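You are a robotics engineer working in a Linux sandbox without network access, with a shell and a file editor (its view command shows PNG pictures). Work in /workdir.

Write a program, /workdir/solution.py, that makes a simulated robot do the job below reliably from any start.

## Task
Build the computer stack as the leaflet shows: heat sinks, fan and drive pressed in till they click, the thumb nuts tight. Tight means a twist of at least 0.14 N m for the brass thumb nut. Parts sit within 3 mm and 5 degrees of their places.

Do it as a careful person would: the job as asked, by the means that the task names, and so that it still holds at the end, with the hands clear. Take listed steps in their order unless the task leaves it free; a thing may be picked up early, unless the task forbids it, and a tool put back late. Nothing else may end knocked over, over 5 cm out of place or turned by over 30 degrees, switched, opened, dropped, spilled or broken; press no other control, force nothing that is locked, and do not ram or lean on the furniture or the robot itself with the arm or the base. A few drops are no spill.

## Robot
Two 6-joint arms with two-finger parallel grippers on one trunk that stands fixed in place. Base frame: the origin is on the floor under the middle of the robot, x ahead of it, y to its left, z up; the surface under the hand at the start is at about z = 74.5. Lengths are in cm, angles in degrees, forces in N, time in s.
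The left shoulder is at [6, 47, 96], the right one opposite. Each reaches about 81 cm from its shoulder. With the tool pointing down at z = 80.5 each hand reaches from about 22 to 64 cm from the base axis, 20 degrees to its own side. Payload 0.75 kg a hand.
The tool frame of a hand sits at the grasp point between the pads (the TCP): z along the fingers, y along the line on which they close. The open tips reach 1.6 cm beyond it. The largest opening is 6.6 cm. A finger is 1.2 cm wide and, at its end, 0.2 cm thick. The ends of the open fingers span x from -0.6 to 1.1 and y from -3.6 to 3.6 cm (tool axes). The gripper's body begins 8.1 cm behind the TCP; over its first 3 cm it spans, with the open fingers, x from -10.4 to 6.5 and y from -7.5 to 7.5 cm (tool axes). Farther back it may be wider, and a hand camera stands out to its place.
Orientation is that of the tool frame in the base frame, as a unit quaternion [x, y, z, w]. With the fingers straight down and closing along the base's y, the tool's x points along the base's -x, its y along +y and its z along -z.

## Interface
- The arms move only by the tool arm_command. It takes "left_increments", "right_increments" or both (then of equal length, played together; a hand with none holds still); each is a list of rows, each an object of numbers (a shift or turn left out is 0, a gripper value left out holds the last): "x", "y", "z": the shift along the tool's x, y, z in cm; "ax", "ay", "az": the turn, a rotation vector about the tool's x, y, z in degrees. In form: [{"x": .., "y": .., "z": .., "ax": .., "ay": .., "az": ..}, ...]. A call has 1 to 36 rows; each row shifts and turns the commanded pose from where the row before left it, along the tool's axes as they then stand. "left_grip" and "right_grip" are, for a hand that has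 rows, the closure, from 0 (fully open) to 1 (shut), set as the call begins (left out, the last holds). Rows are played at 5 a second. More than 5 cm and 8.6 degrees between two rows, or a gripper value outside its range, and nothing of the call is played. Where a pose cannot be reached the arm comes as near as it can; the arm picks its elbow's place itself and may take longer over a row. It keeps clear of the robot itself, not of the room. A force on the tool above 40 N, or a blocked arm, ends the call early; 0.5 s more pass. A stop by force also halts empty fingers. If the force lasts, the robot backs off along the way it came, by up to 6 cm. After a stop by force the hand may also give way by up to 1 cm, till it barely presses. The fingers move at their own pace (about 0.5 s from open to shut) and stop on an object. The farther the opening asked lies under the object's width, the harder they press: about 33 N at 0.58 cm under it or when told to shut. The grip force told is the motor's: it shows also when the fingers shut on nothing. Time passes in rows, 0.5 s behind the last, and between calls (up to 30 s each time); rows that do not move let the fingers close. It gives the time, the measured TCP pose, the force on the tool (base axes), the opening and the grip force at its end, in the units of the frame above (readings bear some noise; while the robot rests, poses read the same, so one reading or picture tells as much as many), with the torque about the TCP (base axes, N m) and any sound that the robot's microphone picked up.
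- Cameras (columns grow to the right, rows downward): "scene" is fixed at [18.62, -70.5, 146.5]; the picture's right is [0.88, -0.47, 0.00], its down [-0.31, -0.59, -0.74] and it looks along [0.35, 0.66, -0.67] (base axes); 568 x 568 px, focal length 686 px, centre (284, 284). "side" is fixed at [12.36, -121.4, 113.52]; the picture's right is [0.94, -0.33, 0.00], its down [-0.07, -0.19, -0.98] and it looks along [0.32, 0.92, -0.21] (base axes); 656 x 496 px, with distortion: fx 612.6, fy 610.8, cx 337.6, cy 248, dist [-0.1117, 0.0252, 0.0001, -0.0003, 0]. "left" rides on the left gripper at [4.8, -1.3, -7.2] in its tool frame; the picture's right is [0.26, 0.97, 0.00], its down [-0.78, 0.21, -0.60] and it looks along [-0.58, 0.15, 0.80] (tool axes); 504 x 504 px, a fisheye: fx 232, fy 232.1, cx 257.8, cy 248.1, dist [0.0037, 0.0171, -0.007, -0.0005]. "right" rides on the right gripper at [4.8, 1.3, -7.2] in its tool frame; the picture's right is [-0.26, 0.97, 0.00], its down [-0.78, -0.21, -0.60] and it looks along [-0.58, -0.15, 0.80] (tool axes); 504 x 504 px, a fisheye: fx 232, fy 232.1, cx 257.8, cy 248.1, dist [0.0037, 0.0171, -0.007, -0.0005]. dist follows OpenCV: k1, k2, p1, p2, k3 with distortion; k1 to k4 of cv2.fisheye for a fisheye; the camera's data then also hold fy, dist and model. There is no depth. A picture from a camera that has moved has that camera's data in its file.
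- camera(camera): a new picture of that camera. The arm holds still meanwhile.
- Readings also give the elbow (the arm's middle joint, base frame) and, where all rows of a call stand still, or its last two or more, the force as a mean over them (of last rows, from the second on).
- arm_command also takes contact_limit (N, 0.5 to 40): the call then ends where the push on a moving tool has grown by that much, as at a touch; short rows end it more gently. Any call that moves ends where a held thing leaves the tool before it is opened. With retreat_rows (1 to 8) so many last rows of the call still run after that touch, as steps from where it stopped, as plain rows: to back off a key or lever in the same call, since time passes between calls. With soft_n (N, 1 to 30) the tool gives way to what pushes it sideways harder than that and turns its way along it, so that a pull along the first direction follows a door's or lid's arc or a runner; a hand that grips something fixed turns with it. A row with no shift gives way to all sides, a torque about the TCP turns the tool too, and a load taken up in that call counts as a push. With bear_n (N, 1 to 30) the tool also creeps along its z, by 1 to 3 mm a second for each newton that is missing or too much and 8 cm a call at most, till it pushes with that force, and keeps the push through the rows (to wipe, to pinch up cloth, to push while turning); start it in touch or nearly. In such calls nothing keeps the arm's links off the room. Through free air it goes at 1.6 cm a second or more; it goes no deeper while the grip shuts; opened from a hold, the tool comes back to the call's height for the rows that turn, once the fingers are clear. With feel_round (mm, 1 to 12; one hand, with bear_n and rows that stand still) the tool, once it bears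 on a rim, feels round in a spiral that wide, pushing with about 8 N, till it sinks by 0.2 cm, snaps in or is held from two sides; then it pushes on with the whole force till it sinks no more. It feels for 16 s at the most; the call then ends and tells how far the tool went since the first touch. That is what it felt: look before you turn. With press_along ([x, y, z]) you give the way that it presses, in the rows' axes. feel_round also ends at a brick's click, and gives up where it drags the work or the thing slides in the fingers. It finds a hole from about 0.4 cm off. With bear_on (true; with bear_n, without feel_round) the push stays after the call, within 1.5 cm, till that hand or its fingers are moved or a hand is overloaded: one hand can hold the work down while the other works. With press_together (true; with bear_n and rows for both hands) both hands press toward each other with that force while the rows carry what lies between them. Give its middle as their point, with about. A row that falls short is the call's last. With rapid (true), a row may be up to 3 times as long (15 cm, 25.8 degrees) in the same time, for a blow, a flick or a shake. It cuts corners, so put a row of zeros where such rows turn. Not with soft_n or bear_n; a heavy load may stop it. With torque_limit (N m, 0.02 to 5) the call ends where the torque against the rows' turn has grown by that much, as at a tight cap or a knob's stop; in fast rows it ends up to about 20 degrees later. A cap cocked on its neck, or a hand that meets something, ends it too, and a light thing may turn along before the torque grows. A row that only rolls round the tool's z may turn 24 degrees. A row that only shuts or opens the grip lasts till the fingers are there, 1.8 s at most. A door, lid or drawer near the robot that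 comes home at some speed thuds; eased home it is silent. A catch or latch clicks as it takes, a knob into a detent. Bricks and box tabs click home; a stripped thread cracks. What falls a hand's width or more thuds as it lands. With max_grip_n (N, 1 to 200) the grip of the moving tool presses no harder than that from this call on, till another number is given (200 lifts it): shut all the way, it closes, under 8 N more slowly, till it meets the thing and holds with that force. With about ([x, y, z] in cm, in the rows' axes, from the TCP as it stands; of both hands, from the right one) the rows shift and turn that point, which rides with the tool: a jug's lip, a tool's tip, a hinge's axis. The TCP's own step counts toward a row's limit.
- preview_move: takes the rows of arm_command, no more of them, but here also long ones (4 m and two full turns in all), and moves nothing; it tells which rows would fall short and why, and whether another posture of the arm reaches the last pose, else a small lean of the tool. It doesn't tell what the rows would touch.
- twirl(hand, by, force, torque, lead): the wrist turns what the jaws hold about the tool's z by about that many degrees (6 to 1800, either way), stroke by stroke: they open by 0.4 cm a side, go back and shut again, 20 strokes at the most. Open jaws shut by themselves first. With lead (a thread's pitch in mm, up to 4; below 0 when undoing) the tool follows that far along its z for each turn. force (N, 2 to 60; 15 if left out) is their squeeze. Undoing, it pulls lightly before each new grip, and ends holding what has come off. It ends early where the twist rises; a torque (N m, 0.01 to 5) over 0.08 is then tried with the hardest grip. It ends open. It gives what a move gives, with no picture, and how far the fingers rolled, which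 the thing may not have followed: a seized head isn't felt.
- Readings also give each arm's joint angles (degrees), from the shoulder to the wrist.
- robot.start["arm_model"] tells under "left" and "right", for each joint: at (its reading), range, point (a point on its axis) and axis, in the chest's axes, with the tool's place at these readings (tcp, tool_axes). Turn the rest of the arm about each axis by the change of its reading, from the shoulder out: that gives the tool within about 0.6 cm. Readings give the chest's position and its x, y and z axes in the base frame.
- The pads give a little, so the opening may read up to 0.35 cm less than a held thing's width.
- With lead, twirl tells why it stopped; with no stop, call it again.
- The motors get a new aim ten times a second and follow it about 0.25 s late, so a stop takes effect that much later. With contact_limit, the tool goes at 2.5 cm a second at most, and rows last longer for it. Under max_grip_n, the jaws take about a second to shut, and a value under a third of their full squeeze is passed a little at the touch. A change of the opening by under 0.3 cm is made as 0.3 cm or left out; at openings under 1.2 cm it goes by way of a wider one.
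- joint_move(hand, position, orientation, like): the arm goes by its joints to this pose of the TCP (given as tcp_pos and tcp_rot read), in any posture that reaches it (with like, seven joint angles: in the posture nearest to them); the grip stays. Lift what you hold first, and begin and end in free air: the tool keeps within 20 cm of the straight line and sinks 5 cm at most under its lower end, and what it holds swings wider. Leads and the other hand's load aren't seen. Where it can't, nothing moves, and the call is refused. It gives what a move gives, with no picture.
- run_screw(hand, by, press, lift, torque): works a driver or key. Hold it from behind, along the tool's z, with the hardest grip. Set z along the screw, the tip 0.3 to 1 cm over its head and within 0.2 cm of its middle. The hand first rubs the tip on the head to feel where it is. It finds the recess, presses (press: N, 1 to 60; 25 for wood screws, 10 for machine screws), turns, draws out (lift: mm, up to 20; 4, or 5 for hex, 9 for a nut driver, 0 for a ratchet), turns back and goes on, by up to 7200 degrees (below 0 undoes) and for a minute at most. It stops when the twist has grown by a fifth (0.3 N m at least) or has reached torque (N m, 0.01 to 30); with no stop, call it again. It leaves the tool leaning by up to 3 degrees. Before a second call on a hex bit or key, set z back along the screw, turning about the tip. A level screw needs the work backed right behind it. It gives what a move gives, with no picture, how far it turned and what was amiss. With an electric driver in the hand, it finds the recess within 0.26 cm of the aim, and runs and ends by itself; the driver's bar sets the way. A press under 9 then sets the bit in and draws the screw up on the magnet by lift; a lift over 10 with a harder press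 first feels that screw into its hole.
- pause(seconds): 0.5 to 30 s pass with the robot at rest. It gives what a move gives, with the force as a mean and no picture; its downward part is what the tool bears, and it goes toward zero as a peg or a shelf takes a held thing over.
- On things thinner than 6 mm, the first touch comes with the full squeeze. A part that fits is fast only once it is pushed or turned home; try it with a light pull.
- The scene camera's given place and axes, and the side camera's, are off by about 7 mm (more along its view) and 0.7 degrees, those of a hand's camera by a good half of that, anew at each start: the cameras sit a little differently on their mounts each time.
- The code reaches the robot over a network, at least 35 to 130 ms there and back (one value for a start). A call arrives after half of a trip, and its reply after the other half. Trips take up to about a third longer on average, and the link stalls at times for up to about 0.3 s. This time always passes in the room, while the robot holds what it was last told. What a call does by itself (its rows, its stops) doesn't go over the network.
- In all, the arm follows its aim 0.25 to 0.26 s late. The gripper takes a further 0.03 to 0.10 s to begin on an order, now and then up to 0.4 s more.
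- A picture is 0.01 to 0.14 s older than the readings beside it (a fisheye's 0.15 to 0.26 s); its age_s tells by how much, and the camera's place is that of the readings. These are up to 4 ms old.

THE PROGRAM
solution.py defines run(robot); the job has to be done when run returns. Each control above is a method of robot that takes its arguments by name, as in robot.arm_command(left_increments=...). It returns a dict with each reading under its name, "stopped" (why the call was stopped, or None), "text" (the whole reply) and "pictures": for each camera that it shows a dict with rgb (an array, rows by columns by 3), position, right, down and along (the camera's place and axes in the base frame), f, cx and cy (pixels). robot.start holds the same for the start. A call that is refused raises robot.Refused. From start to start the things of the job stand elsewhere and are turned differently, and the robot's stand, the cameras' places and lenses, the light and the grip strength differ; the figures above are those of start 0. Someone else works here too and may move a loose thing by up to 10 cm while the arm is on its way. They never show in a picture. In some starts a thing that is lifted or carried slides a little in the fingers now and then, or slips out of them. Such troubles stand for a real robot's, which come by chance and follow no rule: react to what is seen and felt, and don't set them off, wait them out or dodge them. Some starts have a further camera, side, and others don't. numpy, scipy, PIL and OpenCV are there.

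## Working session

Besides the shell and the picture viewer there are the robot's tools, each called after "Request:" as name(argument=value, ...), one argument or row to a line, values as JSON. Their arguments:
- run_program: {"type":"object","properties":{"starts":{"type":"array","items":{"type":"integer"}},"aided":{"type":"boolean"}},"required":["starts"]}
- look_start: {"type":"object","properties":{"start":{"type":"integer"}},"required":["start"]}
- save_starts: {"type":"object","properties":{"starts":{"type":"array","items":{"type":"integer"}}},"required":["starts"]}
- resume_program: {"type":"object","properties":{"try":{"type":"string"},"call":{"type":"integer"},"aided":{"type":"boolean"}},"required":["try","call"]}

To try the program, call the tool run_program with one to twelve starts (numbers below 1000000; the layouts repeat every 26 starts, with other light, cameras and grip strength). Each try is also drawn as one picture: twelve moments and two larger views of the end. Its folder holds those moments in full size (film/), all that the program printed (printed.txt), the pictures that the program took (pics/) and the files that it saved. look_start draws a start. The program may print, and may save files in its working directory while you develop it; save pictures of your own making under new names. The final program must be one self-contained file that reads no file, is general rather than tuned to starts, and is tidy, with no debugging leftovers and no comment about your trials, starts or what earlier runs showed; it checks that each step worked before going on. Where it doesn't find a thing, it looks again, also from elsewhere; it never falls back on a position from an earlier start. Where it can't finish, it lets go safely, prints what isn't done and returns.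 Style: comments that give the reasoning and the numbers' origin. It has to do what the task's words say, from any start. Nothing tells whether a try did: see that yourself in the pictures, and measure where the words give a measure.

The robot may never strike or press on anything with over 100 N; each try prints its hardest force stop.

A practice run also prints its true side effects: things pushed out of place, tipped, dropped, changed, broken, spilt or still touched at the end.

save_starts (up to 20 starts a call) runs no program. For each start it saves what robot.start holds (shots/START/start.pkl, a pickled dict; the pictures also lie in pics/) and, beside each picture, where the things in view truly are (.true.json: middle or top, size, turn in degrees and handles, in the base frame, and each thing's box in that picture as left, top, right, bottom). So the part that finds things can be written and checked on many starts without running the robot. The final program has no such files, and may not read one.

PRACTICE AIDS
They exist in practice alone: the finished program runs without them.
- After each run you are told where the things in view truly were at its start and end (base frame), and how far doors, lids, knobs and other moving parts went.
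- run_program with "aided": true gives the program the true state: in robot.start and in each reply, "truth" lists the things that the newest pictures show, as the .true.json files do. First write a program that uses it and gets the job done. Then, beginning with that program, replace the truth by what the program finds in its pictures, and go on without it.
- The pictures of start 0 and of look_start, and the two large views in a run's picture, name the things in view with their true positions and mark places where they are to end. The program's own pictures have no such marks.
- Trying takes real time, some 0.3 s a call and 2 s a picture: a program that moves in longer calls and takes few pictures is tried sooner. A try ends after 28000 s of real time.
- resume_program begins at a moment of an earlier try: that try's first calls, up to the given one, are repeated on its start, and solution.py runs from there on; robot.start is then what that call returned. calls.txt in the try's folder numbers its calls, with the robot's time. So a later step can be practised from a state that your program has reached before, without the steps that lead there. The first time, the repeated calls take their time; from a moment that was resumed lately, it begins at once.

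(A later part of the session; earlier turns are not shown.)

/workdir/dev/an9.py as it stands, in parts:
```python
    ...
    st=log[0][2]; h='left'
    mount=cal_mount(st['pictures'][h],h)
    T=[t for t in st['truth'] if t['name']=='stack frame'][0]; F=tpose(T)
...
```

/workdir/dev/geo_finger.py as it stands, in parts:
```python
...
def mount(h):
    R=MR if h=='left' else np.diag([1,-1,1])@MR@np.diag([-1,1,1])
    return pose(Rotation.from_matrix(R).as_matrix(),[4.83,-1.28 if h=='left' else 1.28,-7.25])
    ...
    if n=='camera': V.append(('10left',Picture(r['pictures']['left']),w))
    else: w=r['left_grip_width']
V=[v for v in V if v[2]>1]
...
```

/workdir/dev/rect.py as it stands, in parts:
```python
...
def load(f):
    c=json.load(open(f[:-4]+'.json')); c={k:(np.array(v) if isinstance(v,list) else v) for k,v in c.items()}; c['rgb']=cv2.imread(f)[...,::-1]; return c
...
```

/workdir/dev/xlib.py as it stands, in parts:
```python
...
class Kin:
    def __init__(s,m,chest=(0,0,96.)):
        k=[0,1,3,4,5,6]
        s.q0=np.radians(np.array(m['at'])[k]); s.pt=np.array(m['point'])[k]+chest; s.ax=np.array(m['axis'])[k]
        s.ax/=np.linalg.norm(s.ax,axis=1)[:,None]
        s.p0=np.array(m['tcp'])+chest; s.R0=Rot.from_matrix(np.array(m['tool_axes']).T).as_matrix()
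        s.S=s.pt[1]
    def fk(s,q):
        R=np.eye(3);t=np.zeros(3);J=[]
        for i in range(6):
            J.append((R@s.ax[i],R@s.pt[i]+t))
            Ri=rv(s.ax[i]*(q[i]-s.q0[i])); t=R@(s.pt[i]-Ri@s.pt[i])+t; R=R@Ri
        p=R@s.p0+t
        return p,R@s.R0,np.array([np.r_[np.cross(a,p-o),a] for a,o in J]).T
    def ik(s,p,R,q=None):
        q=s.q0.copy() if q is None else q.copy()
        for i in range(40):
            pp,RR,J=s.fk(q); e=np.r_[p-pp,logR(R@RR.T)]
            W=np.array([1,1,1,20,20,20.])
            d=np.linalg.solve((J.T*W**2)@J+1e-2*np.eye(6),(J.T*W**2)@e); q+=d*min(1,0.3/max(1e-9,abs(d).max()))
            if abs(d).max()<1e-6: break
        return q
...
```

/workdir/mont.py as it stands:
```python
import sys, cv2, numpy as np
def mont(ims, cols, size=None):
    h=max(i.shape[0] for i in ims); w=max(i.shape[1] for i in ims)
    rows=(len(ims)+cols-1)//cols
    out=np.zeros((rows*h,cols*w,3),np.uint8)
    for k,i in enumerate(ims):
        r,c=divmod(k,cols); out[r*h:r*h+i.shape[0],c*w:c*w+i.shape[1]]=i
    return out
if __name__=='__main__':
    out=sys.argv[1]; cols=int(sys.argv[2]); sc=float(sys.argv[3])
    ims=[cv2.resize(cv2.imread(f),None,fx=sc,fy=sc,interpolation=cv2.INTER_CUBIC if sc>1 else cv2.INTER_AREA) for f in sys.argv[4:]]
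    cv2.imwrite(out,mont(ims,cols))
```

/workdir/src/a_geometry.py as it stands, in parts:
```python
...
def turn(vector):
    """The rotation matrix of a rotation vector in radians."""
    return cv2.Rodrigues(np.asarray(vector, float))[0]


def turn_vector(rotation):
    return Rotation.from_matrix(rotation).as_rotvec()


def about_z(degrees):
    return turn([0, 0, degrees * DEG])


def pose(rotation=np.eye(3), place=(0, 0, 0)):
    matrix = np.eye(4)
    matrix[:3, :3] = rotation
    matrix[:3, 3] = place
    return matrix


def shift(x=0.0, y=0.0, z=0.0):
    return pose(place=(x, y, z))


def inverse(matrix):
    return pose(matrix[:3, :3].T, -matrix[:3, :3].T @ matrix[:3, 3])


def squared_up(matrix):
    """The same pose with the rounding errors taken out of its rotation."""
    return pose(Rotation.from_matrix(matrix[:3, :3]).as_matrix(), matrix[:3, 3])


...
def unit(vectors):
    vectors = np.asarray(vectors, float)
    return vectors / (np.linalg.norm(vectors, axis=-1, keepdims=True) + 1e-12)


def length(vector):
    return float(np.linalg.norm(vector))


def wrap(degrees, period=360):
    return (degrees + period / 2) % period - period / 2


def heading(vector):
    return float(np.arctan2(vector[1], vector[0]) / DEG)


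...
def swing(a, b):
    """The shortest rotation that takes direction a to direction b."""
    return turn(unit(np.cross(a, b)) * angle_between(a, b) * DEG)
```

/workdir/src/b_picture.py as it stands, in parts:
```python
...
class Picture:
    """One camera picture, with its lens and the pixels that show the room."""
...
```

```bash
cd /workdir; head -40 runs/011*/printed.txt; head -c 600 runs/010*/calls.txt
```

```text
jm [-0.17  0.01 -0.25] [0.11 0.46 0.  ] [0.6, 0.0, 3.3] 1.5
zero [-0.2  -0.05 -0.33] [0.   0.57 0.  ] [-1.2, -1.4, 2.9] 2.7
zero [-0.22 -0.04 -0.35] [0.   0.57 0.  ] [-0.2, 0.2, 1.9] 3.9
zero [-0.23 -0.04 -0.37] [0.   0.57 0.  ] [-0.8, -0.2, 1.6] 5.1
zero [-0.24 -0.01 -0.4 ] [ 0.    0.57 -0.11] [-2.3, -0.4, 1.4] 6.5
zero [-0.24  0.01 -0.41] [ 0.11  0.57 -0.11] [-2.3, 1.0, 1.9] 7.7
zero [-0.24  0.01 -0.42] [ 0.11  0.69 -0.11] [-2.4, 0.5, 2.1] 8.9
updown [-0.07 -0.01 -0.11] [ 0.    0.34 -0.11] [0.7, -0.6, 3.9] 11.1
updown [-0.14  0.01 -0.17] [ 0.11  0.34 -0.11] [0.6, 0.2, 3.2] 13.4
updown [-0.25  0.04 -0.3 ] [ 0.11  0.46 -0.11] [0.6, 0.5, 3.0] 15.6
updown [-0.13  0.02 -0.2 ] [0.11 0.34 0.  ] [1.9, -0.5, 3.2] 17.8
updown [-0.16  0.02 -0.31] [0.11 0.46 0.  ] [0.0, 0.3, 4.3] 20.0
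updown [-0.11  0.02 -0.15] [0.11 0.34 0.  ] [0.8, -0.4, 3.2] 22.3
updown [-0.22  0.03 -0.15] [0.11 0.34 0.  ] [1.2, -0.8, 3.6] 24.5
updown [-0.19  0.02 -0.28] [0.11 0.46 0.  ] [0.4, 0.2, 3.8] 26.7
updown slow [-0.17  0.01 -0.28] [0.11 0.46 0.  ] [1.3, -0.2, 3.9] 30.8
updown slow [-0.1   0.   -0.29] [0.11 0.46 0.  ] [0.7, -0.1, 3.4] 34.8
updown slow [-0.11  0.03 -0.17] [0.11 0.34 0.  ] [1.6, 0.2, 3.5] 38.8
updown slow [-0.1   0.02 -0.26] [0.11 0.34 0.  ] [1.3, -0.1, 4.2] 42.8
updown slow [-0.11  0.02 -0.37] [0.11 0.46 0.  ] [2.1, 0.5, 2.7] 46.8
updown slow [-0.06 -0.04 -0.26] [0.11 0.34 0.  ] [1.0, -0.9, 4.1] 50.9
updown slow [-0.15 -0.01 -0.23] [0.11 0.34 0.  ] [0.8, -0.5, 3.7] 54.9
updown slow [-0.13  0.   -0.28] [ 0.11  0.34 -0.11] [1.0, 0.2, 3.3] 58.9
side [-0.13 -0.19 -0.69] [0.23 0.92 0.  ] [3.6, -1.8, 0.4] 60.7
side [-0.08 -0.07 -0.79] [0.23 1.03 0.11] [4.7, -1.4, 1.0] 62.5
side [-0.22 -0.03 -0.96] [0.23 1.26 0.  ] [6.4, -0.1, 0.9] 64.5
side [-0.36 -0.07 -1.05] [0.34 1.38 0.  ] [8.9, -1.2, -1.3] 66.3
side [-0.29 -0.01 -0.96] [0.34 1.26 0.  ] [3.6, -1.7, -0.5] 68.2
side [-0.27 -0.18 -0.88] [ 0.34  1.26 -0.11] [4.6, -1.1, 0.3] 70.0
side [-0.22  0.02 -0.9 ] [0.23 1.15 0.  ] [4.9, 0.3, -0.2] 71.8
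side [-0.36  0.   -1.02] [0.34 1.38 0.  ] [7.7, -1.5, 0.8] 73.6
up jm [-0.15  0.   -0.22] [0.11 0.46 0.  ] [1.9, 0.9, 3.6] 75.8
up jm [-0.1  -0.02 -0.21] [0.11 0.46 0.  ] [1.7, 0.1, 3.3] 77.9
up jm [-0.17 -0.01 -0.19] [0.11 0.34 0.  ] [0.0, -0.3, 3.8] 80.1
up jm [-0.12 -0.01 -0.21] [0.11 0.46 0.  ] [1.4, 0.0, 3.5] 82.2
up jm [-0.15  0.   -0.22] [0.11 0.46 0.  ] [1.9, -0.5, 3.2] 84.4
up jm [-0.15  0.   -0.2 ] [0.11 0.46 0.  ] [1.0, -0.2, 3.9] 86.5
y+.04 [-0.17 -0.01 -0.25] [0.11 0.46 0.  ] [0.9, -0.1, 3.0] 87.8
y+.04 [-0.2   0.01 -0.29] [ 0.11  0.46 -0.11] [-0.4, -0.8, 2.2] 89.0
y+.04 [-0.22  0.05 -0.32] [ 0.11  0.57 -0.11] [-0.7, -0.5, 2.9] 90.2
1 2.4 s arm_command
2 3.7 s joint_move
3 4.9 s arm_command
4 6.2 s arm_command
5 7.2 s arm_command
6 9.8 s pause
7 11.0 s arm_command
8 12.2 s arm_command
9 13.3 s arm_command
10 15.9 s pause
11 17.1 s arm_command
12 18.6 s arm_command
13 19.6 s arm_command
14 22.2 s pause
15 23.4 s arm_command
16 24.7 s arm_command
17 25.7 s arm_command
18 28.3 s pause
19 29.5 s arm_command
20 30.8 s arm_command
21 32.2 s arm_command
22 34.8 s pause
23 36.0 s arm_command
24 37.2 s arm_command
25 38.7 s arm_command
26 41.3 s pause
27 42.5 s arm_command
28 43.7 s arm_command
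29 45.2 s arm_command
30 47.8 s paus
```

```bash
cd /workdir
cat > dev/an11.py <<'EOF'
import sys,json,glob; sys.path.insert(0,'/workdir/dev')
from xlib import *
h='left'
for f in ['010_start10','009_start10','009_start15','009_start23']:
    log=pickle.load(open(f'/workdir/runs/{f}/log.pkl','rb'))
    K=Kin(log[0][2]['arm_model'][h]); L=[];T=[];S=[];G=[];qp=None
    for i,(n,kw,r,c) in enumerate(log):
        if n=='arm_command' and 'left_increments' in kw:
            p=np.array(r[h+'_tcp_pos']);R=Rot.from_quat(r[h+'_tcp_rot']).as_matrix()
            qj=np.radians(np.array(r[h+'_joint angles'])[[0,1,3,4,5,6]])
            q=K.ik(p,R,qj); qc=K.ik(*c[h],qj); J=K.fk(q)[2]
            if qp is not None:
                L.append(np.degrees(qc-q)); T.append(J[:3].T@np.array(r[h+'_force'])/100+J[3:].T@np.array(r[h+'_wrist_torque'])); S.append(np.degrees(q-qp)); G.append(J[2])
            qp=q
    L,T,S,G=map(np.array,(L,T,S,G)); print(f,len(L))
    for j in range(6):
        m=abs(S[:,j])>1.5
        if m.sum()<6: continue
        A=np.c_[np.sign(S[m,j]),np.ones(m.sum())] if f[:3]=='010' else np.c_[np.sign(S[m,j]),np.ones(m.sum()),G[m,j]/50]
        a=np.linalg.lstsq(A,L[m,j],rcond=None)[0]; b=np.linalg.lstsq(A,T[m,j],rcond=None)[0]
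        print('  j',j,'lag',a,'sd %.2f'%np.std(L[m,j]-A@a),'torque',b,'sd %.2f'%np.std(T[m,j]-A@b),'K Nm/deg %.2f'%(-b[0]/a[0]))
for s in range(26):
    st=pickle.load(open(f'/workdir/shots/{s}/start.pkl','rb'))
    T={}
    for f in glob.glob(f'/workdir/shots/{s}/pics/*.true.json'):
        d=json.load(open(f)); d=d['things'] if isinstance(d,dict) and 'things' in d else d
        for t in d: T[(t['name'],tuple(t['centre']))]=t
    dl=lambda c:np.hypot(c[0]-6,c[1]-47); dr=lambda c:np.hypot(c[0]-6,c[1]+47)
    big={n[:4]:(round(dl(c)),round(dr(c))) for n,c in T if n in('stack frame','main board','add-on board','vented top panel')}
    sm=[min(dl(c),dr(c)) for n,c in T if n not in('stack frame','main board','add-on board','vented top panel')]
    print(s,big,len(sm),'far',np.sort(sm)[-3:].round(),'z',min(t['foot_top_z'][0] for t in T.values()),st['chest position'],st['arm_model']['left']['point'][1])
EOF
python dev/an11.py
```

```text
010_start10 143
  j 0 lag [0.05 0.02] sd 0.11 torque [0.   0.06] sd 0.23 K Nm/deg -0.07
  j 1 lag [ 0.81 -0.82] sd 0.25 torque [0.39 0.37] sd 0.29 K Nm/deg -0.48
  j 2 lag [ 0.47 -1.11] sd 0.46 torque [-3.16 -0.13] sd 0.37 K Nm/deg 6.78
  j 3 lag [0.15 0.12] sd 0.14 torque [-0.1  -0.02] sd 0.10 K Nm/deg 0.67
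  j 4 lag [0.25 0.4 ] sd 0.31 torque [ 2.07 -0.26] sd 0.18 K Nm/deg -8.27
  j 5 lag [0.14 0.03] sd 0.20 torque [-0.03  0.  ] sd 0.02 K Nm/deg 0.24
009_start10 52
  j 0 lag [0.12 0.02 0.  ] sd 0.13 torque [ 0.06 -0.09  0.  ] sd 0.41 K Nm/deg -0.46
  j 1 lag [ 0.75 -0.67  0.36] sd 0.27 torque [-0.03  0.12 -0.32] sd 0.56 K Nm/deg 0.05
  j 2 lag [0.43 0.49 1.5 ] sd 0.34 torque [-2.76 -0.78 -1.67] sd 0.60 K Nm/deg 6.37
  j 3 lag [ 0.07 -0.09  0.42] sd 0.25 torque [ 0.01 -0.01  0.21] sd 0.13 K Nm/deg -0.09
  j 4 lag [0.1  0.04 0.22] sd 0.34 torque [1.23 0.14 2.37] sd 1.03 K Nm/deg -11.83
  j 5 lag [   0.08    0.19 2056.65] sd 0.26 torque [ 0.01 -0.01  1.86] sd 0.04 K Nm/deg -0.16
009_start15 52
  j 0 lag [ 0.11 -0.    0.  ] sd 0.08 torque [ 0.05 -0.15  0.  ] sd 0.41 K Nm/deg -0.47
  j 1 lag [0.84 1.16 2.38] sd 0.26 torque [0.18 1.23 0.73] sd 0.46 K Nm/deg -0.22
  j 2 lag [0.43 0.62 1.31] sd 0.36 torque [-3.   -1.07 -1.84] sd 0.83 K Nm/deg 6.96
  j 3 lag [ 0.01 -0.04  2.75] sd 0.27 torque [-0.05  0.05  0.86] sd 0.13 K Nm/deg 3.70
  j 4 lag [ 0.23 -0.26 -2.04] sd 0.30 torque [ 1.27 -0.12 -2.23] sd 1.43 K Nm/deg -5.57
  j 5 lag [  0.24   0.15 443.46] sd 0.26 torque [ -0.     0.01 617.59] sd 0.03 K Nm/deg 0.00
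009_start23 52
  j 0 lag [ 0.08 -0.08  0.  ] sd 0.15 torque [ 0.05 -0.12  0.  ] sd 0.36 K Nm/deg -0.65
  j 1 lag [0.73 0.72 1.84] sd 0.22 torque [0.29 1.17 0.75] sd 0.55 K Nm/deg -0.40
  j 2 lag [0.47 0.15 0.96] sd 0.28 torque [-3.13  0.4   0.51] sd 0.63 K Nm/deg 6.71
  j 3 lag [0.12 0.04 0.64] sd 0.34 torque [-0.05  0.02  1.73] sd 0.12 K Nm/deg 0.45
  j 4 lag [ 0.21 -0.22 -0.48] sd 0.28 torque [ 1.21 -0.21 -2.92] sd 1.49 K Nm/deg -5.82
  j 5 lag [    0.21    -0.14 -3557.41] sd 0.26 torque [  0.01  -0.   327.26] sd 0.05 K Nm/deg -0.04
0 {'stac': (66, 64), 'main': (51, 57), 'add-': (50, 86), 'vent': (59, 90)} 12 far [65. 69. 71.] z 74.5 [-0.0, 0.01, 96.0] [6.0, 47.0, 0.0]
1 {'stac': (66, 70), 'main': (29, 95), 'add-': (40, 90), 'vent': (49, 93)} 12 far [62. 66. 73.] z 74.5 [0.0, -0.0, 95.99] [6.0, 47.0, 0.0]
2 {'stac': (53, 81), 'main': (32, 103), 'add-': (46, 97), 'vent': (55, 103)} 12 far [65. 66. 68.] z 74.5 [0.0, -0.0, 96.0] [6.0, 47.0, 0.0]
3 {'stac': (59, 80), 'main': (36, 82), 'add-': (37, 106), 'vent': (46, 109)} 12 far [60. 67. 68.] z 74.5 [0.03, -0.0, 95.99] [6.0, 47.0, 0.0]
4 {'stac': (58, 73), 'main': (44, 74), 'add-': (42, 91), 'vent': (50, 98)} 12 far [61. 63. 64.] z 74.5 [0.0, -0.01, 96.01] [6.0, 47.0, 0.0]
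5 {'stac': (61, 80), 'main': (27, 92), 'add-': (41, 88), 'vent': (50, 92)} 12 far [66. 69. 73.] z 74.5 [0.0, 0.01, 95.99] [6.0, 47.0, 0.0]
6 {'stac': (57, 76), 'main': (36, 77), 'add-': (44, 87), 'vent': (52, 92)} 12 far [64. 68. 68.] z 74.5 [0.0, -0.02, 96.0] [6.0, 47.0, 0.0]
7 {'stac': (56, 68), 'main': (40, 90), 'add-': (52, 98), 'vent': (61, 104)} 12 far [57. 66. 69.] z 74.5 [-0.01, -0.02, 96.0] [6.0, 47.0, 0.0]
8 {'stac': (63, 70), 'main': (51, 64), 'add-': (46, 82), 'vent': (54, 86)} 12 far [57. 60. 64.] z 74.5 [0.01, 0.01, 95.99] [6.0, 47.0, 0.0]
9 {'stac': (57, 72), 'main': (38, 77), 'add-': (37, 90), 'vent': (46, 94)} 12 far [67. 70. 71.] z 74.5 [0.0, -0.0, 95.98] [6.0, 47.0, 0.0]
10 {'stac': (45, 86), 'main': (26, 88), 'add-': (32, 103), 'vent': (42, 108)} 12 far [65. 68. 69.] z 74.5 [0.0, -0.03, 95.99] [6.0, 47.0, 0.0]
11 {'stac': (52, 68), 'main': (40, 62), 'add-': (37, 82), 'vent': (45, 86)} 12 far [67. 69. 69.] z 74.5 [0.01, -0.01, 95.99] [6.0, 47.0, 0.0]
12 {'stac': (56, 66), 'main': (36, 74), 'add-': (47, 96), 'vent': (56, 101)} 12 far [61. 65. 66.] z 74.5 [0.01, 0.0, 96.0] [6.0, 47.0, 0.0]
13 {'stac': (59, 70), 'main': (40, 70), 'add-': (39, 85), 'vent': (48, 88)} 12 far [68. 70. 71.] z 74.5 [0.01, -0.01, 95.99] [6.0, 47.0, 0.0]
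14 {'stac': (50, 63), 'main': (29, 78), 'add-': (37, 85), 'vent': (46, 89)} 12 far [63. 64. 67.] z 74.5 [-0.01, 0.0, 96.01] [6.0, 47.0, 0.0]
15 {'stac': (49, 86), 'main': (38, 84), 'add-': (47, 102), 'vent': (56, 108)} 12 far [59. 63. 67.] z 74.5 [0.0, 0.02, 96.01] [6.0, 47.0, 0.0]
16 {'stac': (65, 75), 'main': (45, 73), 'add-': (42, 89), 'vent': (51, 94)} 12 far [61. 62. 64.] z 74.5 [0.01, -0.01, 96.01] [6.0, 47.0, 0.0]
17 {'stac': (56, 69), 'main': (37, 74), 'add-': (46, 80), 'vent': (54, 86)} 12 far [66. 67. 68.] z 74.5 [-0.0, -0.01, 96.0] [6.0, 47.0, 0.0]
18 {'stac': (68, 69), 'main': (56, 82), 'add-': (44, 74), 'vent': (51, 78)} 12 far [58. 59. 60.] z 74.5 [0.0, -0.02, 96.01] [6.0, 47.0, 0.0]
19 {'stac': (46, 73), 'main': (45, 88), 'add-': (34, 97), 'vent': (43, 101)} 12 far [61. 62. 63.] z 74.3 [-0.01, 0.01, 96.0] [6.0, 47.0, 0.0]
20 {'stac': (63, 67), 'main': (32, 77), 'add-': (43, 78), 'vent': (51, 83)} 12 far [63. 64. 71.] z 74.5 [0.02, -0.01, 95.99] [6.0, 47.0, 0.0]
21 {'stac': (53, 73), 'main': (28, 93), 'add-': (43, 90), 'vent': (51, 95)} 12 far [64. 64. 67.] z 74.5 [0.01, -0.01, 96.0] [6.0, 47.0, 0.0]
22 {'stac': (56, 78), 'main': (33, 96), 'add-': (46, 96), 'vent': (55, 100)} 12 far [66. 71. 73.] z 74.5 [-0.0, 0.01, 95.98] [6.0, 47.0, 0.0]
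23 {'stac': (44, 74), 'main': (34, 88), 'add-': (41, 97), 'vent': (50, 103)} 12 far [64. 64. 66.] z 74.5 [-0.0, -0.01, 95.99] [6.0, 47.0, 0.0]
24 {'stac': (57, 72), 'main': (30, 93), 'add-': (46, 87), 'vent': (54, 93)} 12 far [64. 66. 69.] z 74.5 [-0.0, -0.0, 96.03] [6.0, 47.0, 0.0]
25 {'stac': (63, 72), 'main': (38, 77), 'add-': (46, 85), 'vent': (54, 90)} 12 far [60. 64. 68.] z 74.5 [0.01, -0.01, 96.01] [6.0, 47.0, 0.0]
```

```bash
cd /workdir; cat > dev/an12.py <<'EOF'
import sys,json,glob; sys.path.insert(0,'/workdir/dev')
from xlib import *
for f in ['007_start10','008_start10']:
    log=pickle.load(open(f'/workdir/runs/{f}/log.pkl','rb'))
    for i,(n,kw,r,c) in enumerate(log):
        if n=='arm_command':
          for h in ('left',):
            if h+'_increments' not in kw: continue
            K=Kin(log[0][2]['arm_model'][h])
            p=np.array(r[h+'_tcp_pos']);R=Rot.from_quat(r[h+'_tcp_rot']).as_matrix()
            qj=np.radians(np.array(r[h+'_joint angles'])[[0,1,3,4,5,6]])
            q=K.ik(p,R,qj); qc=K.ik(*c[h],qj); J=K.fk(q)[2]
            F=np.array(r[h+'_force']);T=np.array(r[h+'_wrist_torque'])
            print(f[:3],i,'p',p,'cmd-p',c[h][0]-p,'lag',np.degrees(qc-q),'F',F,'T',T,'JF',(J[:3].T@F/100)[[0,1,2,4]],(r['stopped'] or '')[:10])
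EOF
python dev/an12.py | cut -c1-220 | head -60
```

```text
007 3 p [41.14 26.97 79.77] cmd-p [ 0.16 -0.27  0.23] lag [ 0.13 -0.1  -0.42  0.25  0.15 -0.04] F [ 1.5 -0.1  3.1] T [ 0.16  0.12 -0.06] JF [-0.27 -1.47 -1.22 -0.27] 
007 4 p [41.13 26.98 76.  ] cmd-p [ 0.17 -0.28  0.3 ] lag [ 0.18 -0.2  -0.46  0.13  0.34 -0.03] F [0.  0.6 8.3] T [0.17 0.21 0.01] JF [-0.21 -3.3  -1.51  0.07] 
007 6 p [41.52 26.85 75.99] cmd-p [ 1.78 -0.15  0.31] lag [-0.87  0.36 -1.67 -0.38 -1.56  0.2 ] F [-23.4   9.6  24.6] T [ 0.32  0.68 -0.05] JF [ 1.31 -5.02  5.73  5.26] 
007 7 p [42.35 26.64 76.01] cmd-p [2.95 0.06 0.29] lag [-1.88  1.58 -4.08 -0.16 -0.58 -0.96] F [ 4.3 -1.9 -0.6] T [-0.01  0.24  0.07] JF [-0.18 -0.69 -1.82 -0.94] stopped in
007 8 p [43.41 26.05 75.99] cmd-p [3.89 0.65 0.31] lag [-2.95  2.17 -5.32 -0.34 -0.49 -0.89] F [-13.1   3.    5.6] T [-0.07 -0.07  0.03] JF [1.62 0.18 4.11 2.65] 
007 9 p [44.86 25.41 75.98] cmd-p [4.44 1.29 0.32] lag [-3.65  2.48 -5.96 -0.8  -0.46 -0.85] F [-17.8   4.5   9.7] T [0.03 0.11 0.  ] JF [ 2.09 -0.75  5.02  3.68] 
007 10 p [46.89 25.16 75.99] cmd-p [4.41 1.54 0.31] lag [-3.7   2.66 -6.24 -0.75 -0.21 -0.84] F [-17.9   3.9  10.2] T [ 0.06  0.15 -0.02] JF [ 2.31 -1.2   4.57  3.66] 
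007 12 p [45.8  26.56 76.87] cmd-p [3.2  0.14 1.13] lag [-1.82  0.88 -4.59 -0.26 -0.03 -0.85] F [10.  -4.9 -4.3] T [0.02 0.26 0.04] JF [-0.09 -0.21 -3.43 -2.28] 
007 13 p [42.62 26.26 90.68] cmd-p [2.38 0.44 1.32] lag [-1.85 -0.07 -2.69 -0.39 -1.22 -0.91] F [ 1.2  0.5 -5.4] T [-0.17 -0.16  0.03] JF [-0.43  2.23  1.17 -0.24] 
007 15 p [37.81 19.7  84.99] cmd-p [2.19 0.3  0.01] lag [-2.    1.21 -2.11 -0.45 -1.17 -0.62] F [ 0.9 -0.4  3.3] T [ 0.21  0.12 -0.04] JF [-0.12 -1.49 -1.15 -0.16] 
007 16 p [33.16 10.15 84.89] cmd-p [ 2.84 -0.15  0.11] lag [-2.29  1.67 -3.24 -0.9  -0.78 -0.74] F [-5.7  8.1 -0.2] T [-0.14 -0.22 -0.02] JF [-0.1   1.19  3.43  1.97] 
007 17 p [33.2   9.91 80.29] cmd-p [ 2.8   0.09 -0.29] lag [-2.45  1.79 -2.76 -0.91 -1.05 -0.91] F [ 2.4 -1.   3.4] T [ 0.21  0.09 -0.06] JF [-0.62 -1.91 -1.64 -0.42] 
007 18 p [33.17 10.01 78.18] cmd-p [ 2.83 -0.01 -0.18] lag [-2.4   1.78 -3.09 -0.95 -0.71 -0.92] F [ 1.6 -1.7  3.1] T [ 0.22  0.1  -0.01] JF [-0.13 -1.84 -1.6  -0.44] 
007 19 p [33.15 10.   77.1 ] cmd-p [ 2.85  0.   -0.1 ] lag [-2.39  1.63 -3.05 -1.08 -0.67 -0.93] F [ 0.9 -1.7  3.5] T [ 0.2   0.11 -0.05] JF [ 0.13 -1.97 -1.53 -0.35] 
007 20 p [33.12 10.03 76.58] cmd-p [ 2.88 -0.03 -0.08] lag [-2.4   1.66 -3.18 -1.09 -0.57 -0.92] F [0.5 1.3 3.4] T [ 0.16  0.01 -0.04] JF [-0.54 -1.41 -0.47  0.17] 
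007 21 p [33.12 10.06 76.17] cmd-p [ 2.88 -0.06 -0.17] lag [-2.37  1.79 -3.25 -1.1  -0.63 -0.88] F [ 0.8 -1.2  3.1] T [ 0.22  0.08 -0.02] JF [ 0.03 -1.71 -1.25 -0.26] 
007 22 p [33.11 10.07 75.88] cmd-p [ 2.89 -0.07 -0.38] lag [-2.38  2.06 -3.3  -1.1  -0.85 -0.88] F [0.5 1.4 9.7] T [ 0.2   0.1  -0.02] JF [-0.56 -4.28 -1.82  0.23] 
007 23 p [33.12 10.07 75.87] cmd-p [ 2.88 -0.07 -0.87] lag [-2.37  2.65 -3.31 -1.1  -1.43 -0.87] F [-1.5  2.4 18.7] T [ 0.32  0.18 -0.03] JF [-0.1  -8.   -3.02  0.7 ] 
007 24 p [33.1  10.07 75.88] cmd-p [ 2.9  -0.07 -1.88] lag [-2.39  3.93 -3.44 -1.1  -2.58 -0.89] F [-1.6  1.3  1.3] T [-0.21 -0.08  0.05] JF [ 0.24 -0.19  0.5   0.41] stopped in
007 25 p [33.12 10.06 75.87] cmd-p [ 2.88 -0.06 -2.87] lag [-2.41  5.2  -3.62 -0.99 -3.61 -0.99] F [-7.3 10.3 17.7] T [0.   0.06 0.05] JF [-0.1  -5.57  1.07  2.64] 
007 26 p [33.15 10.05 75.86] cmd-p [ 2.85 -0.05 -3.86] lag [-2.43  6.5  -3.84 -0.87 -4.61 -1.08] F [-11.3  15.9  34.9] T [0.31 0.25 0.05] JF [ -0.14 -12.07  -0.03   4.13] 
007 27 p [33.1  10.06 75.88] cmd-p [ 2.9  -0.06 -4.88] lag [-2.43  7.88 -4.17 -0.99 -5.73 -1.01] F [-0.8  1.3  1.2] T [-0.12 -0.07 -0.02] JF [-0.06 -0.24  0.33  0.31] stopped in
007 28 p [32.89 10.36 75.94] cmd-p [ 3.11 -0.36 -3.94] lag [-2.46  6.58 -3.85 -0.85 -5.83 -1.13] F [-0.2 -1.5 -5.9] T [-0.23 -0.12  0.05] JF [ 0.48  2.46  0.86 -0.28] 
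007 29 p [32.88 10.34 76.83] cmd-p [ 3.12 -0.34 -3.83] lag [-2.45  6.31 -3.51 -0.95 -5.97 -1.07] F [ 0.8 -0.3 -6.4] T [-0.19 -0.13  0.05] JF [-0.21  2.77  1.14 -0.21] 
007 30 p [32.83 10.38 77.86] cmd-p [ 3.17 -0.38 -3.86] lag [-2.47  6.35 -3.44 -0.94 -6.07 -1.11] F [ 0.1 -0.4 -6.6] T [-0.21 -0.12  0.  ] JF [ 0.07  2.93  1.34 -0.15] 
007 31 p [32.88 10.28 78.78] cmd-p [ 3.12 -0.28 -3.78] lag [-2.49  6.   -2.89 -0.92 -6.28 -1.05] F [ 0.  -0.2 -5.6] T [-0.21 -0.09  0.01] JF [ 0.05  2.52  1.22 -0.09] 
007 32 p [32.9  10.25 79.82] cmd-p [ 3.1  -0.25 -3.82] lag [-2.49  5.89 -2.53 -0.91 -6.52 -1.08] F [ 0.7 -0.9 -5.2] T [-0.22 -0.13  0.01] JF [-0.02  2.18  0.79 -0.28] 
007 33 p [32.9  10.24 80.91] cmd-p [ 3.1  -0.24 -3.91] lag [-2.5   5.87 -2.24 -0.89 -6.79 -1.11] F [ 0.5 -1.8 -6.2] T [-0.25 -0.08  0.01] JF [ 0.3   2.56  0.84 -0.42] 
007 34 p [32.86 10.27 81.82] cmd-p [ 3.14 -0.27 -3.82] lag [-2.55  5.69 -2.07 -0.81 -6.87 -1.22] F [-0.3 -1.  -5.1] T [-0.2  -0.09  0.05] JF [ 0.38  2.23  1.01 -0.18] 
007 35 p [33.22 10.04 88.82] cmd-p [ 2.78 -0.04 -3.82] lag [-2.3   4.11  0.81 -0.89 -8.16 -0.96] F [ 0.8 -0.7 -5.4] T [-0.19 -0.09  0.04] JF [-0.11  2.4   1.12 -0.27] 
008 3 p [47.73 38.01 79.75] cmd-p [ 0.27 -0.01  0.25] lag [-0.04 -0.21 -0.24 -0.05 -0.13  0.15] F [0.9 0.  3. ] T [ 0.11  0.17 -0.05] JF [-0.08 -1.42 -1.03 -0.17] 
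008 4 p [47.79 38.01 76.44] cmd-p [ 0.21 -0.01  0.31] lag [ 0.   -0.35 -0.12 -0.14  0.    0.26] F [ 1.  -0.4  3.6] T [ 0.13  0.23 -0.06] JF [ 0.08 -1.75 -1.2  -0.21] 
008 6 p [47.5  36.86 76.07] cmd-p [ 0.5  -0.86  0.53] lag [ 1.   -0.3  -0.82 -0.16 -0.02  0.47] F [-9.2  4.8  3.9] T [-0.22 -0.34  0.01] JF [-1.06  0.34  3.34  2.03] 
008 7 p [48.04 35.92 76.29] cmd-p [-0.04 -1.92  0.31] lag [ 2.4  -0.03 -0.77  0.11  0.18  0.05] F [-5.   7.3  3.9] T [-0.3  -0.17  0.11] JF [-2.51 -0.37  1.9   1.35] 
008 8 p [48.32 34.95 76.31] cmd-p [-0.32 -2.95  0.29] lag [ 3.5   0.03 -0.83  0.78 -0.07  0.37] F [-7.6 11.9  9.1] T [-0.09 -0.08 -0.06] JF [-4.12 -1.91  2.33  2.17] 
008 9 p [48.12 31.89 76.29] cmd-p [-0.12 -1.89  0.31] lag [ 2.18 -0.03 -0.73  0.37 -0.12  0.64] F [-8.6  8.7  6.5] T [-0.07 -0.28 -0.02] JF [-2.36 -0.73  3.    2.23] 
008 10 p [48.3  30.29 76.31] cmd-p [-0.3  -2.29  0.29] lag [ 2.52  0.09 -0.92  0.79 -0.04  0.22] F [-7.4 11.1  6.8] T [-0.09 -0.2   0.02] JF [-3.46 -0.93  2.84  2.23] 
008 12 p [47.67 30.34 76.5 ] cmd-p [ 0.33 -0.84  1.5 ] lag [ 0.7  -1.75 -0.29  0.39  0.43 -0.69] F [10.2 -1.5 -6.8] T [-0.09 -0.19  0.03] JF [-1.07  1.1  -2.49 -2.04] 
008 13 p [47.64 29.6  90.16] cmd-p [ 0.36 -0.1   1.84] lag [-0.1  -2.01 -0.51  0.09  0.2  -0.12] F [ 1.3 -0.2 -4.8] T [ 0.   -0.21  0.  ] JF [-0.14  2.09  0.92 -0.29] 
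```

```bash
cd /workdir
cat > src/d_arm.py <<'EOF'
# ---------------------------------------------------------------------------
# The arms
# ---------------------------------------------------------------------------

TABLE = 74.5
DOWN = np.diag([-1.0, 1.0, -1.0])
REAL_JOINTS = [0, 1, 3, 4, 5, 6]   # the readings list a third joint that is fixed
HAND_LENGTH = 20.0                 # from the wrist's centre to the TCP
ARM_LENGTH = 59.3                  # to the wrist's centre, with the elbow still bent by 24 degrees

# Measured on the arm: how far each joint trails its command while it moves, how far
# gravity bends it per cm of lever, and how stiff it is (N cm per radian).
TRAIL = np.array([0.12, 0.78, 0.45, 0.15, 0.23, 0.2]) * DEG
SAG = np.array([0, 0.022, 0.014, 0, 0, 0]) * DEG
STIFFNESS = np.array([117, 630, 540, 30, 100, 30]) / DEG


def tool_rotation(yaw, lean=0.0, toward=0.0):
    """Fingers down and turned by yaw, then their tips swung by lean toward a heading."""
    return turn(about_z(toward) @ (0, -lean * DEG, 0)) @ about_z(yaw) @ DOWN


class Link:
    """The connection to the robot. It keeps the newest readings."""

    def __init__(self, robot):
        self.robot, self.start, self.readings = robot, robot.start, robot.start

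    def call(self, name, **arguments):
        self.readings = getattr(self.robot, name)(**arguments)
        return self.readings

    def shot(self, camera):
        return self.robot.camera(camera=camera)["pictures"][camera]


class Arm:
    """One arm, steered in true poses.

    The true joint angles differ from their readings by constant offsets, which
    the map estimates from the pictures, along with the camera's mount.
    """

    def __init__(self, link, hand):
        self.link, self.hand = link, hand
        model, chest = link.start["arm_model"][hand], link.start["chest position"]
        self.home = np.array(model["at"])[REAL_JOINTS] * DEG
        self.limits = np.array(model["range"])[REAL_JOINTS] * DEG
        self.points = np.array(model["point"])[REAL_JOINTS] + chest
        self.axes = unit(np.array(model["axis"])[REAL_JOINTS])
        self.home_tool = squared_up(pose(np.array(model["tool_axes"]).T,
                                         np.add(model["tcp"], chest)))
        self.shoulder = self.points[1]
        self.offsets = np.zeros(6)
        self.mount = inverse(self.read_pose()) @ Picture(link.start["pictures"][hand]).told
        self.command = self.read_pose()
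        self.bias = np.zeros(6)

    def reading(self, name):
        return self.link.readings[f"{self.hand}_{name}"]

    def read_pose(self):
        return pose(Rotation.from_quat(self.reading("tcp_rot")).as_matrix(),
                    self.reading("tcp_pos"))

    def forward(self, joints):
        """The tool's pose at these joint angles, and its 6 x 6 Jacobian."""
        moved, axes, points = np.eye(4), [], []
        for axis, point, angle in zip(self.axes, self.points, joints - self.home):
            axes.append(moved[:3, :3] @ axis)
            points.append(moved[:3, :3] @ point + moved[:3, 3])
            rotation = turn(axis * angle)
            moved = moved @ pose(rotation, point - rotation @ point)
        tool = moved @ self.home_tool
        return tool, np.c_[np.cross(axes, tool[:3, 3] - points), axes].T

    def solve(self, target, joints):
        """The joint angles nearest to the given ones that reach the target."""
        scale = np.repeat([1.0, HAND_LENGTH], 3)
        for _ in range(40):
            tool, jacobian = self.forward(joints)
            miss = scale * np.r_[target[:3, 3] - tool[:3, 3],
                                 turn_vector(target[:3, :3] @ tool[:3, :3].T)]
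            if length(miss) < 1e-3:
                break
            jacobian = jacobian * scale[:, None]
            step = np.linalg.solve(jacobian.T @ jacobian + 0.05 * np.eye(6), jacobian.T @ miss)
            joints = joints + step * min(1, 0.35 / np.abs(step).max())
            joints[2] = max(joints[2], 8 * DEG)
        return joints

    def posture(self, target):
        """The joint angles for a target, with the elbow up and the roll within its range."""
        toward = heading(target[:3, 3] - self.shoulder)
        joints = np.array([-toward, 25, 85, 0, 60, 0]) * DEG
        tool = self.forward(joints)[0]
        aligned = swing(tool[:3, 2], target[:3, 2]) @ tool[:3, :3]
        joints[5] = turn_vector(aligned.T @ target[:3, :3])[2] * -1
        joints = self.solve(target, joints)
        joints[5] = wrap(joints[5], 2 * np.pi)
        return joints

    def stretch(self, target):
        """How far the wrist's centre lies from the shoulder with the tool at the target."""
        return length(target[:3, 3] - HAND_LENGTH * target[:3, 2] - self.shoulder)

    @property
    def joints(self):
        """The true joint angles. The pose's reading refines theirs, which are rounded."""
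        joints = np.array(self.reading("joint angles"))[REAL_JOINTS] * DEG
        tool, jacobian = self.forward(joints)
        miss, slopes = self.read_pose()[:3, 3] - tool[:3, 3], jacobian[:3]
        fine = slopes.T @ np.linalg.solve(slopes @ slopes.T + 100 * np.eye(3), miss)
        return joints + fine + self.offsets

    @property
    def tool(self):
        return self.forward(self.joints)[0]

    @property
    def opening(self):
        return self.reading("grip_width")

    def _aim(self, joints, direction, push):
        """The pose to command so that joints moving in this direction arrive and push."""
        jacobian = self.forward(joints)[1]
        lead = TRAIL * direction + SAG * jacobian[2] + self.bias
        return self.forward(joints - self.offsets + lead + push @ jacobian[:3] / STIFFNESS)[0]

    def _rows(self, aims):
        """Rows within the robot's limits (5 cm, 8.6 degrees) that pass through the aims."""
        rows = []
        for aim in aims:
            way = aim[:3, 3] - self.command[:3, 3]
            spin = turn_vector(self.command[:3, :3].T @ aim[:3, :3])
            count = int(max(length(way) / 4.9, length(spin) / (8.4 * DEG))) + 1
            for k in range(count):
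                step = (self.command[:3, :3] @ turn(spin * k / count)).T @ way
                values = np.r_[step, spin / DEG] / count
                rows.append(dict(zip(("x", "y", "z", "ax", "ay", "az"), map(float, values))))
            self.command = aim
        return rows

    def _play(self, rows, opening=None):
        grip = {}
        if opening is not None:
            grip[f"{self.hand}_grip"] = float(np.clip(1 - opening / FULL_OPENING, 0, 1))
        for first in range(0, len(rows), 36):
            part = {f"{self.hand}_increments": rows[first:first + 36]}
            if self.link.call("arm_command", **part, **grip)["stopped"]:
                self.command = self.read_pose()
                return False
        return True

    def move(self, *targets, step=4.0, opening=None, push=(0, 0, 0), free=True):
        """Goes straight from target to target, at about step cm a row.

        Returns whether the robot played it all. In free air, what the joints
        miss at the end teaches the bias for the next move.
        """
        start = joints = self.joints
        place, aims, direction = self.tool[:3, 3], [], np.zeros(6)
        for target in targets:
            first, last = joints, self.posture(target)
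            spin = np.abs(last - first)[[0, 3, 5]].sum()
            count = int(max(length(target[:3, 3] - place) / step, spin / (7 * DEG))) + 1
            for share in np.arange(1, count + 1) / count:
                between = first + share * (last - first)
                passing = pose(self.forward(between)[0][:3, :3],
                               place + share * (target[:3, 3] - place))
                following = self.solve(passing, between)
                direction = np.tanh((following - joints) * count / (0.2 * DEG))
                joints = following
                aims.append(self._aim(joints, direction, share * np.array(push, float)))
            place = target[:3, 3]
        done = self._play(self._rows(aims) + [{"x": 0.0}], opening)
        if done and free:
            moved = np.abs(joints - start) > 0.6 * DEG
            self.bias += 0.3 * moved * np.clip(joints - self.joints, -DEG, DEG)
        return done

    def grip(self, opening):
        self._play([{"x": 0.0}], opening)

    def synchronise(self):
        """Makes the commanded pose known again. To be used in free air."""
        self.command = self._aim(self.joints, 0, np.zeros(3))
        self.link.call("joint_move", hand=self.hand,
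                       position=[float(value) for value in self.command[:3, 3]],
                       orientation=[float(value) for value in
                                    Rotation.from_matrix(self.command[:3, :3]).as_quat()])
EOF
cat > dev/rec.py <<'EOF'
# recording proxy for development runs
import pickle
class Rec:
    def __init__(s,robot):
        s._r=robot; s.start=robot.start; s.Refused=robot.Refused; s.log=[('start',{},robot.start)]
    def __getattr__(s,name):
        f=getattr(s._r,name)
        def g(**kw):
            r=f(**kw); s.log.append((name,kw,r)); return r
        return g
    def save(s,name='log.pkl'): pickle.dump(s.log,open(name,'wb'))
EOF
python - <<'EOF'
exec(open('/workdir/dev/core.py').read())
class R: pass
r=R(); r.start=pickle.load(open('/workdir/shots/10/start.pkl','rb'))
for h in ('left','right'):
    a=Arm(Link(r),h); print(a.mount, a.joints/DEG, a.tool[:3,3], a.read_pose()[:3,3])
    for yaw in (0,90,-120,170):
        for lean in (0,40):
            T=pose(tool_rotation(yaw,lean,-20 if h=='left' else 20),[50,20 if h=='left' else -20,80]); t=time.time(); q=a.posture(T); print(yaw,lean,q/DEG,length(a.forward(q)[0][:3,3]-T[:3,3]).__round__(4),'%.1f ms'%((time.time()-t)*1e3),a.stretch(T).__round__(1))
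EOF
```

```text
[[ 0.26 -0.78 -0.58  4.75]
 [ 0.97  0.21  0.15 -1.28]
 [-0.   -0.6   0.8  -7.24]
 [ 0.    0.    0.    1.  ]] [20.32  2.82 82.69 -0.09 95.34 20.3 ] [ 40.75  34.14 108.04] [ 40.75  34.14 108.04]
0 0 [31.5  43.39 73.84  0.03 62.8  31.44] 0.0001 5.1 ms 51.8
0 40 [ 35.25  30.65 110.82 -92.43   9.72 124.23] 0.0003 8.4 ms 39.1
90 0 [ 31.51  43.36  73.9    0.05  62.71 121.44] 0.0001 4.9 ms 51.8
90 40 [  35.26   30.65  110.84  -92.97    9.71 -145.24] 0.0004 9.4 ms 39.1
-120 0 [ 31.52  43.39  73.83  -0.05  62.77 -88.5 ] 0.0001 5.3 ms 51.8
-120 40 [ 35.28  30.65 110.8  -92.58   9.81   4.39] 0.0003 9.4 ms 39.1
170 0 [  31.52   43.37   73.88   -0.02   62.7  -158.51] 0.0001 5.2 ms 51.8
170 40 [ 35.28  30.65 110.83 -92.99   9.78 -65.2 ] 0.0004 10.0 ms 39.1
[[-0.25 -0.78 -0.58  4.86]
 [ 0.97 -0.21 -0.15  1.28]
 [-0.   -0.6   0.8  -7.25]
 [ 0.    0.    0.    1.  ]] [55.44 32.52 60.34  0.02 88.03 55.1 ] [34.82 -5.19 96.62] [34.82 -5.18 96.62]
0 0 [31.56 43.46 73.7   0.02 62.88 31.5 ] 0.0 8.5 ms 51.8
0 40 [ 35.32  30.69 110.72 -91.97   9.75 123.81] 0.0 12.3 ms 39.1
90 0 [ 31.58  43.46  73.7   -0.05  62.86 -58.44] 0.0 11.0 ms 51.8
90 40 [  35.34   30.69  110.69   88.09   -9.85 -146.24] 0.0 10.5 ms 39.1
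-120 0 [ 31.56  43.41  73.8    0.02  62.75 151.51] 0.0 13.7 ms 51.8
-120 40 [  35.33   30.69  110.77  -92.74    9.76 -115.42] 0.0 11.3 ms 39.1
170 0 [  31.58   43.42   73.77   -0.04   62.77 -138.45] 0.0 8.4 ms 51.8
170 40 [ 35.35  30.69 110.75 -92.62   9.83 -45.52] 0.0 12.0 ms 39.1
```

```bash
cd /workdir; python - <<'EOF'
s=open('src/d_arm.py').read()
old=s[s.index('        toward = heading(target[:3, 3] - self.shoulder)'):s.index('        joints = self.solve(target, joints)\n        joints[5]')]
new='''        toward = heading(target[:3, 3] - self.shoulder)
        joints = np.array([toward * self.axes[0, 2], 45, 55, 0, 70, 0]) * DEG
        tool, jacobian = self.forward(joints)
        aligned = swing(target[:3, 2], tool[:3, 2]) @ target[:3, :3]
        joints[5] = turn_vector(aligned @ tool[:3, :3].T) @ jacobian[3:, 5]
'''
open('src/d_arm.py','w').write(s.replace(old,new))
EOF
cat > solution.py <<'EOF'
exec(open('/workdir/dev/core.py').read())
sys.path.insert(0,'/workdir/dev'); from rec import Rec
def run(robot):
    robot=Rec(robot); link=Link(robot); A={h:Arm(link,h) for h in('left','right')}
    T=lambda x,y,z,yaw=0,lean=0,to=0: pose(tool_rotation(yaw,lean,to),[x,y,z])
    L,R=A['left'],A['right']
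    def go(a,t):
        a.move(t); print(a.hand,link.readings['time'],a.tool[:3,3]-t[:3,3],turn_vector(a.tool[:3,:3]@t[:3,:3].T)/DEG,a.bias/DEG); link.shot(a.hand)
    R.move(T(22,-35,100))
    for t in (T(34,14,96),T(54,12,96,-10,15,-30),T(55,40,96,10,10,0),T(36,42,96)): go(L,t)
    truth=robot.start['truth']; seen=set()
    def near(a,zmin):
        for t in truth:
            c=np.array(t['centre']); g=T(c[0],c[1],zmin,heading(c-a.shoulder))
            fr=[u for u in truth if u['name']=='stack frame']
            if fr and length(c[:2]-fr[0]['centre'][:2])<14: g[2,3]=85
            if t['name'] in seen or t['size'][0]>5 or a.stretch(g)>58: continue
            seen.add(t['name']); a.move(pose(a.tool[:3,:3],np.r_[a.tool[:2,3],88]),shift(z=88-g[2,3])@g,g); link.shot(a.hand)
        a.move(pose(a.tool[:3,:3],np.r_[a.tool[:2,3],96]))
    near(L,81.5)
    L.move(T(22,40,100))
    for t in (T(34,-14,96),T(55,-20,96,10,15,20)): go(R,t)
    near(R,81.5)
    robot.save()
EOF
python -c "
import json;d=json.load(open('/workdir/shots/10/pics/000_left.true.json'));print(str(d)[:900])"
```

```text
{'time_s': 0.0, 'things': [{'name': 'stack frame', 'centre': [47.1, 28.7, 78.2], 'size': [15.0, 8.4, 7.4], 'yaw': -91.0, 'tilt': 0, 'foot_top_z': [74.5, 81.9], 'box': [169, 116, 267, 191]}, {'name': 'main board', 'centre': [30.2, 37.9, 75.4], 'size': [8.8, 5.8, 1.7], 'yaw': 162.0, 'tilt': 0, 'foot_top_z': [74.5, 76.2], 'box': [270, 47, 338, 111]}, {'name': 'add-on board', 'centre': [38.1, 50.8, 76.2], 'size': [12.8, 5.9, 1.0], 'yaw': -79.0, 'tilt': 0, 'foot_top_z': [75.7, 76.7], 'box': [314, 125, 392, 176]}, {'name': 'vented top panel', 'centre': [47.2, 52.5, 75.8], 'size': [12.8, 5.9, 0.3], 'yaw': -79.0, 'tilt': 0, 'foot_top_z': [75.7, 76.0], 'box': [304, 176, 376, 217]}, {'name': 'long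 spacer', 'centre': [35.7, 2.8, 76.6], 'size': [1.4, 1.4, 3.0], 'yaw': 52.0, 'tilt': 0, 'foot_top_z': [75.1, 78.1], 'box': [86, 59, 109, 79]}, {'name': 'short spacer', 'centre': [51.6, -8.5, 75.6], 'size'
```

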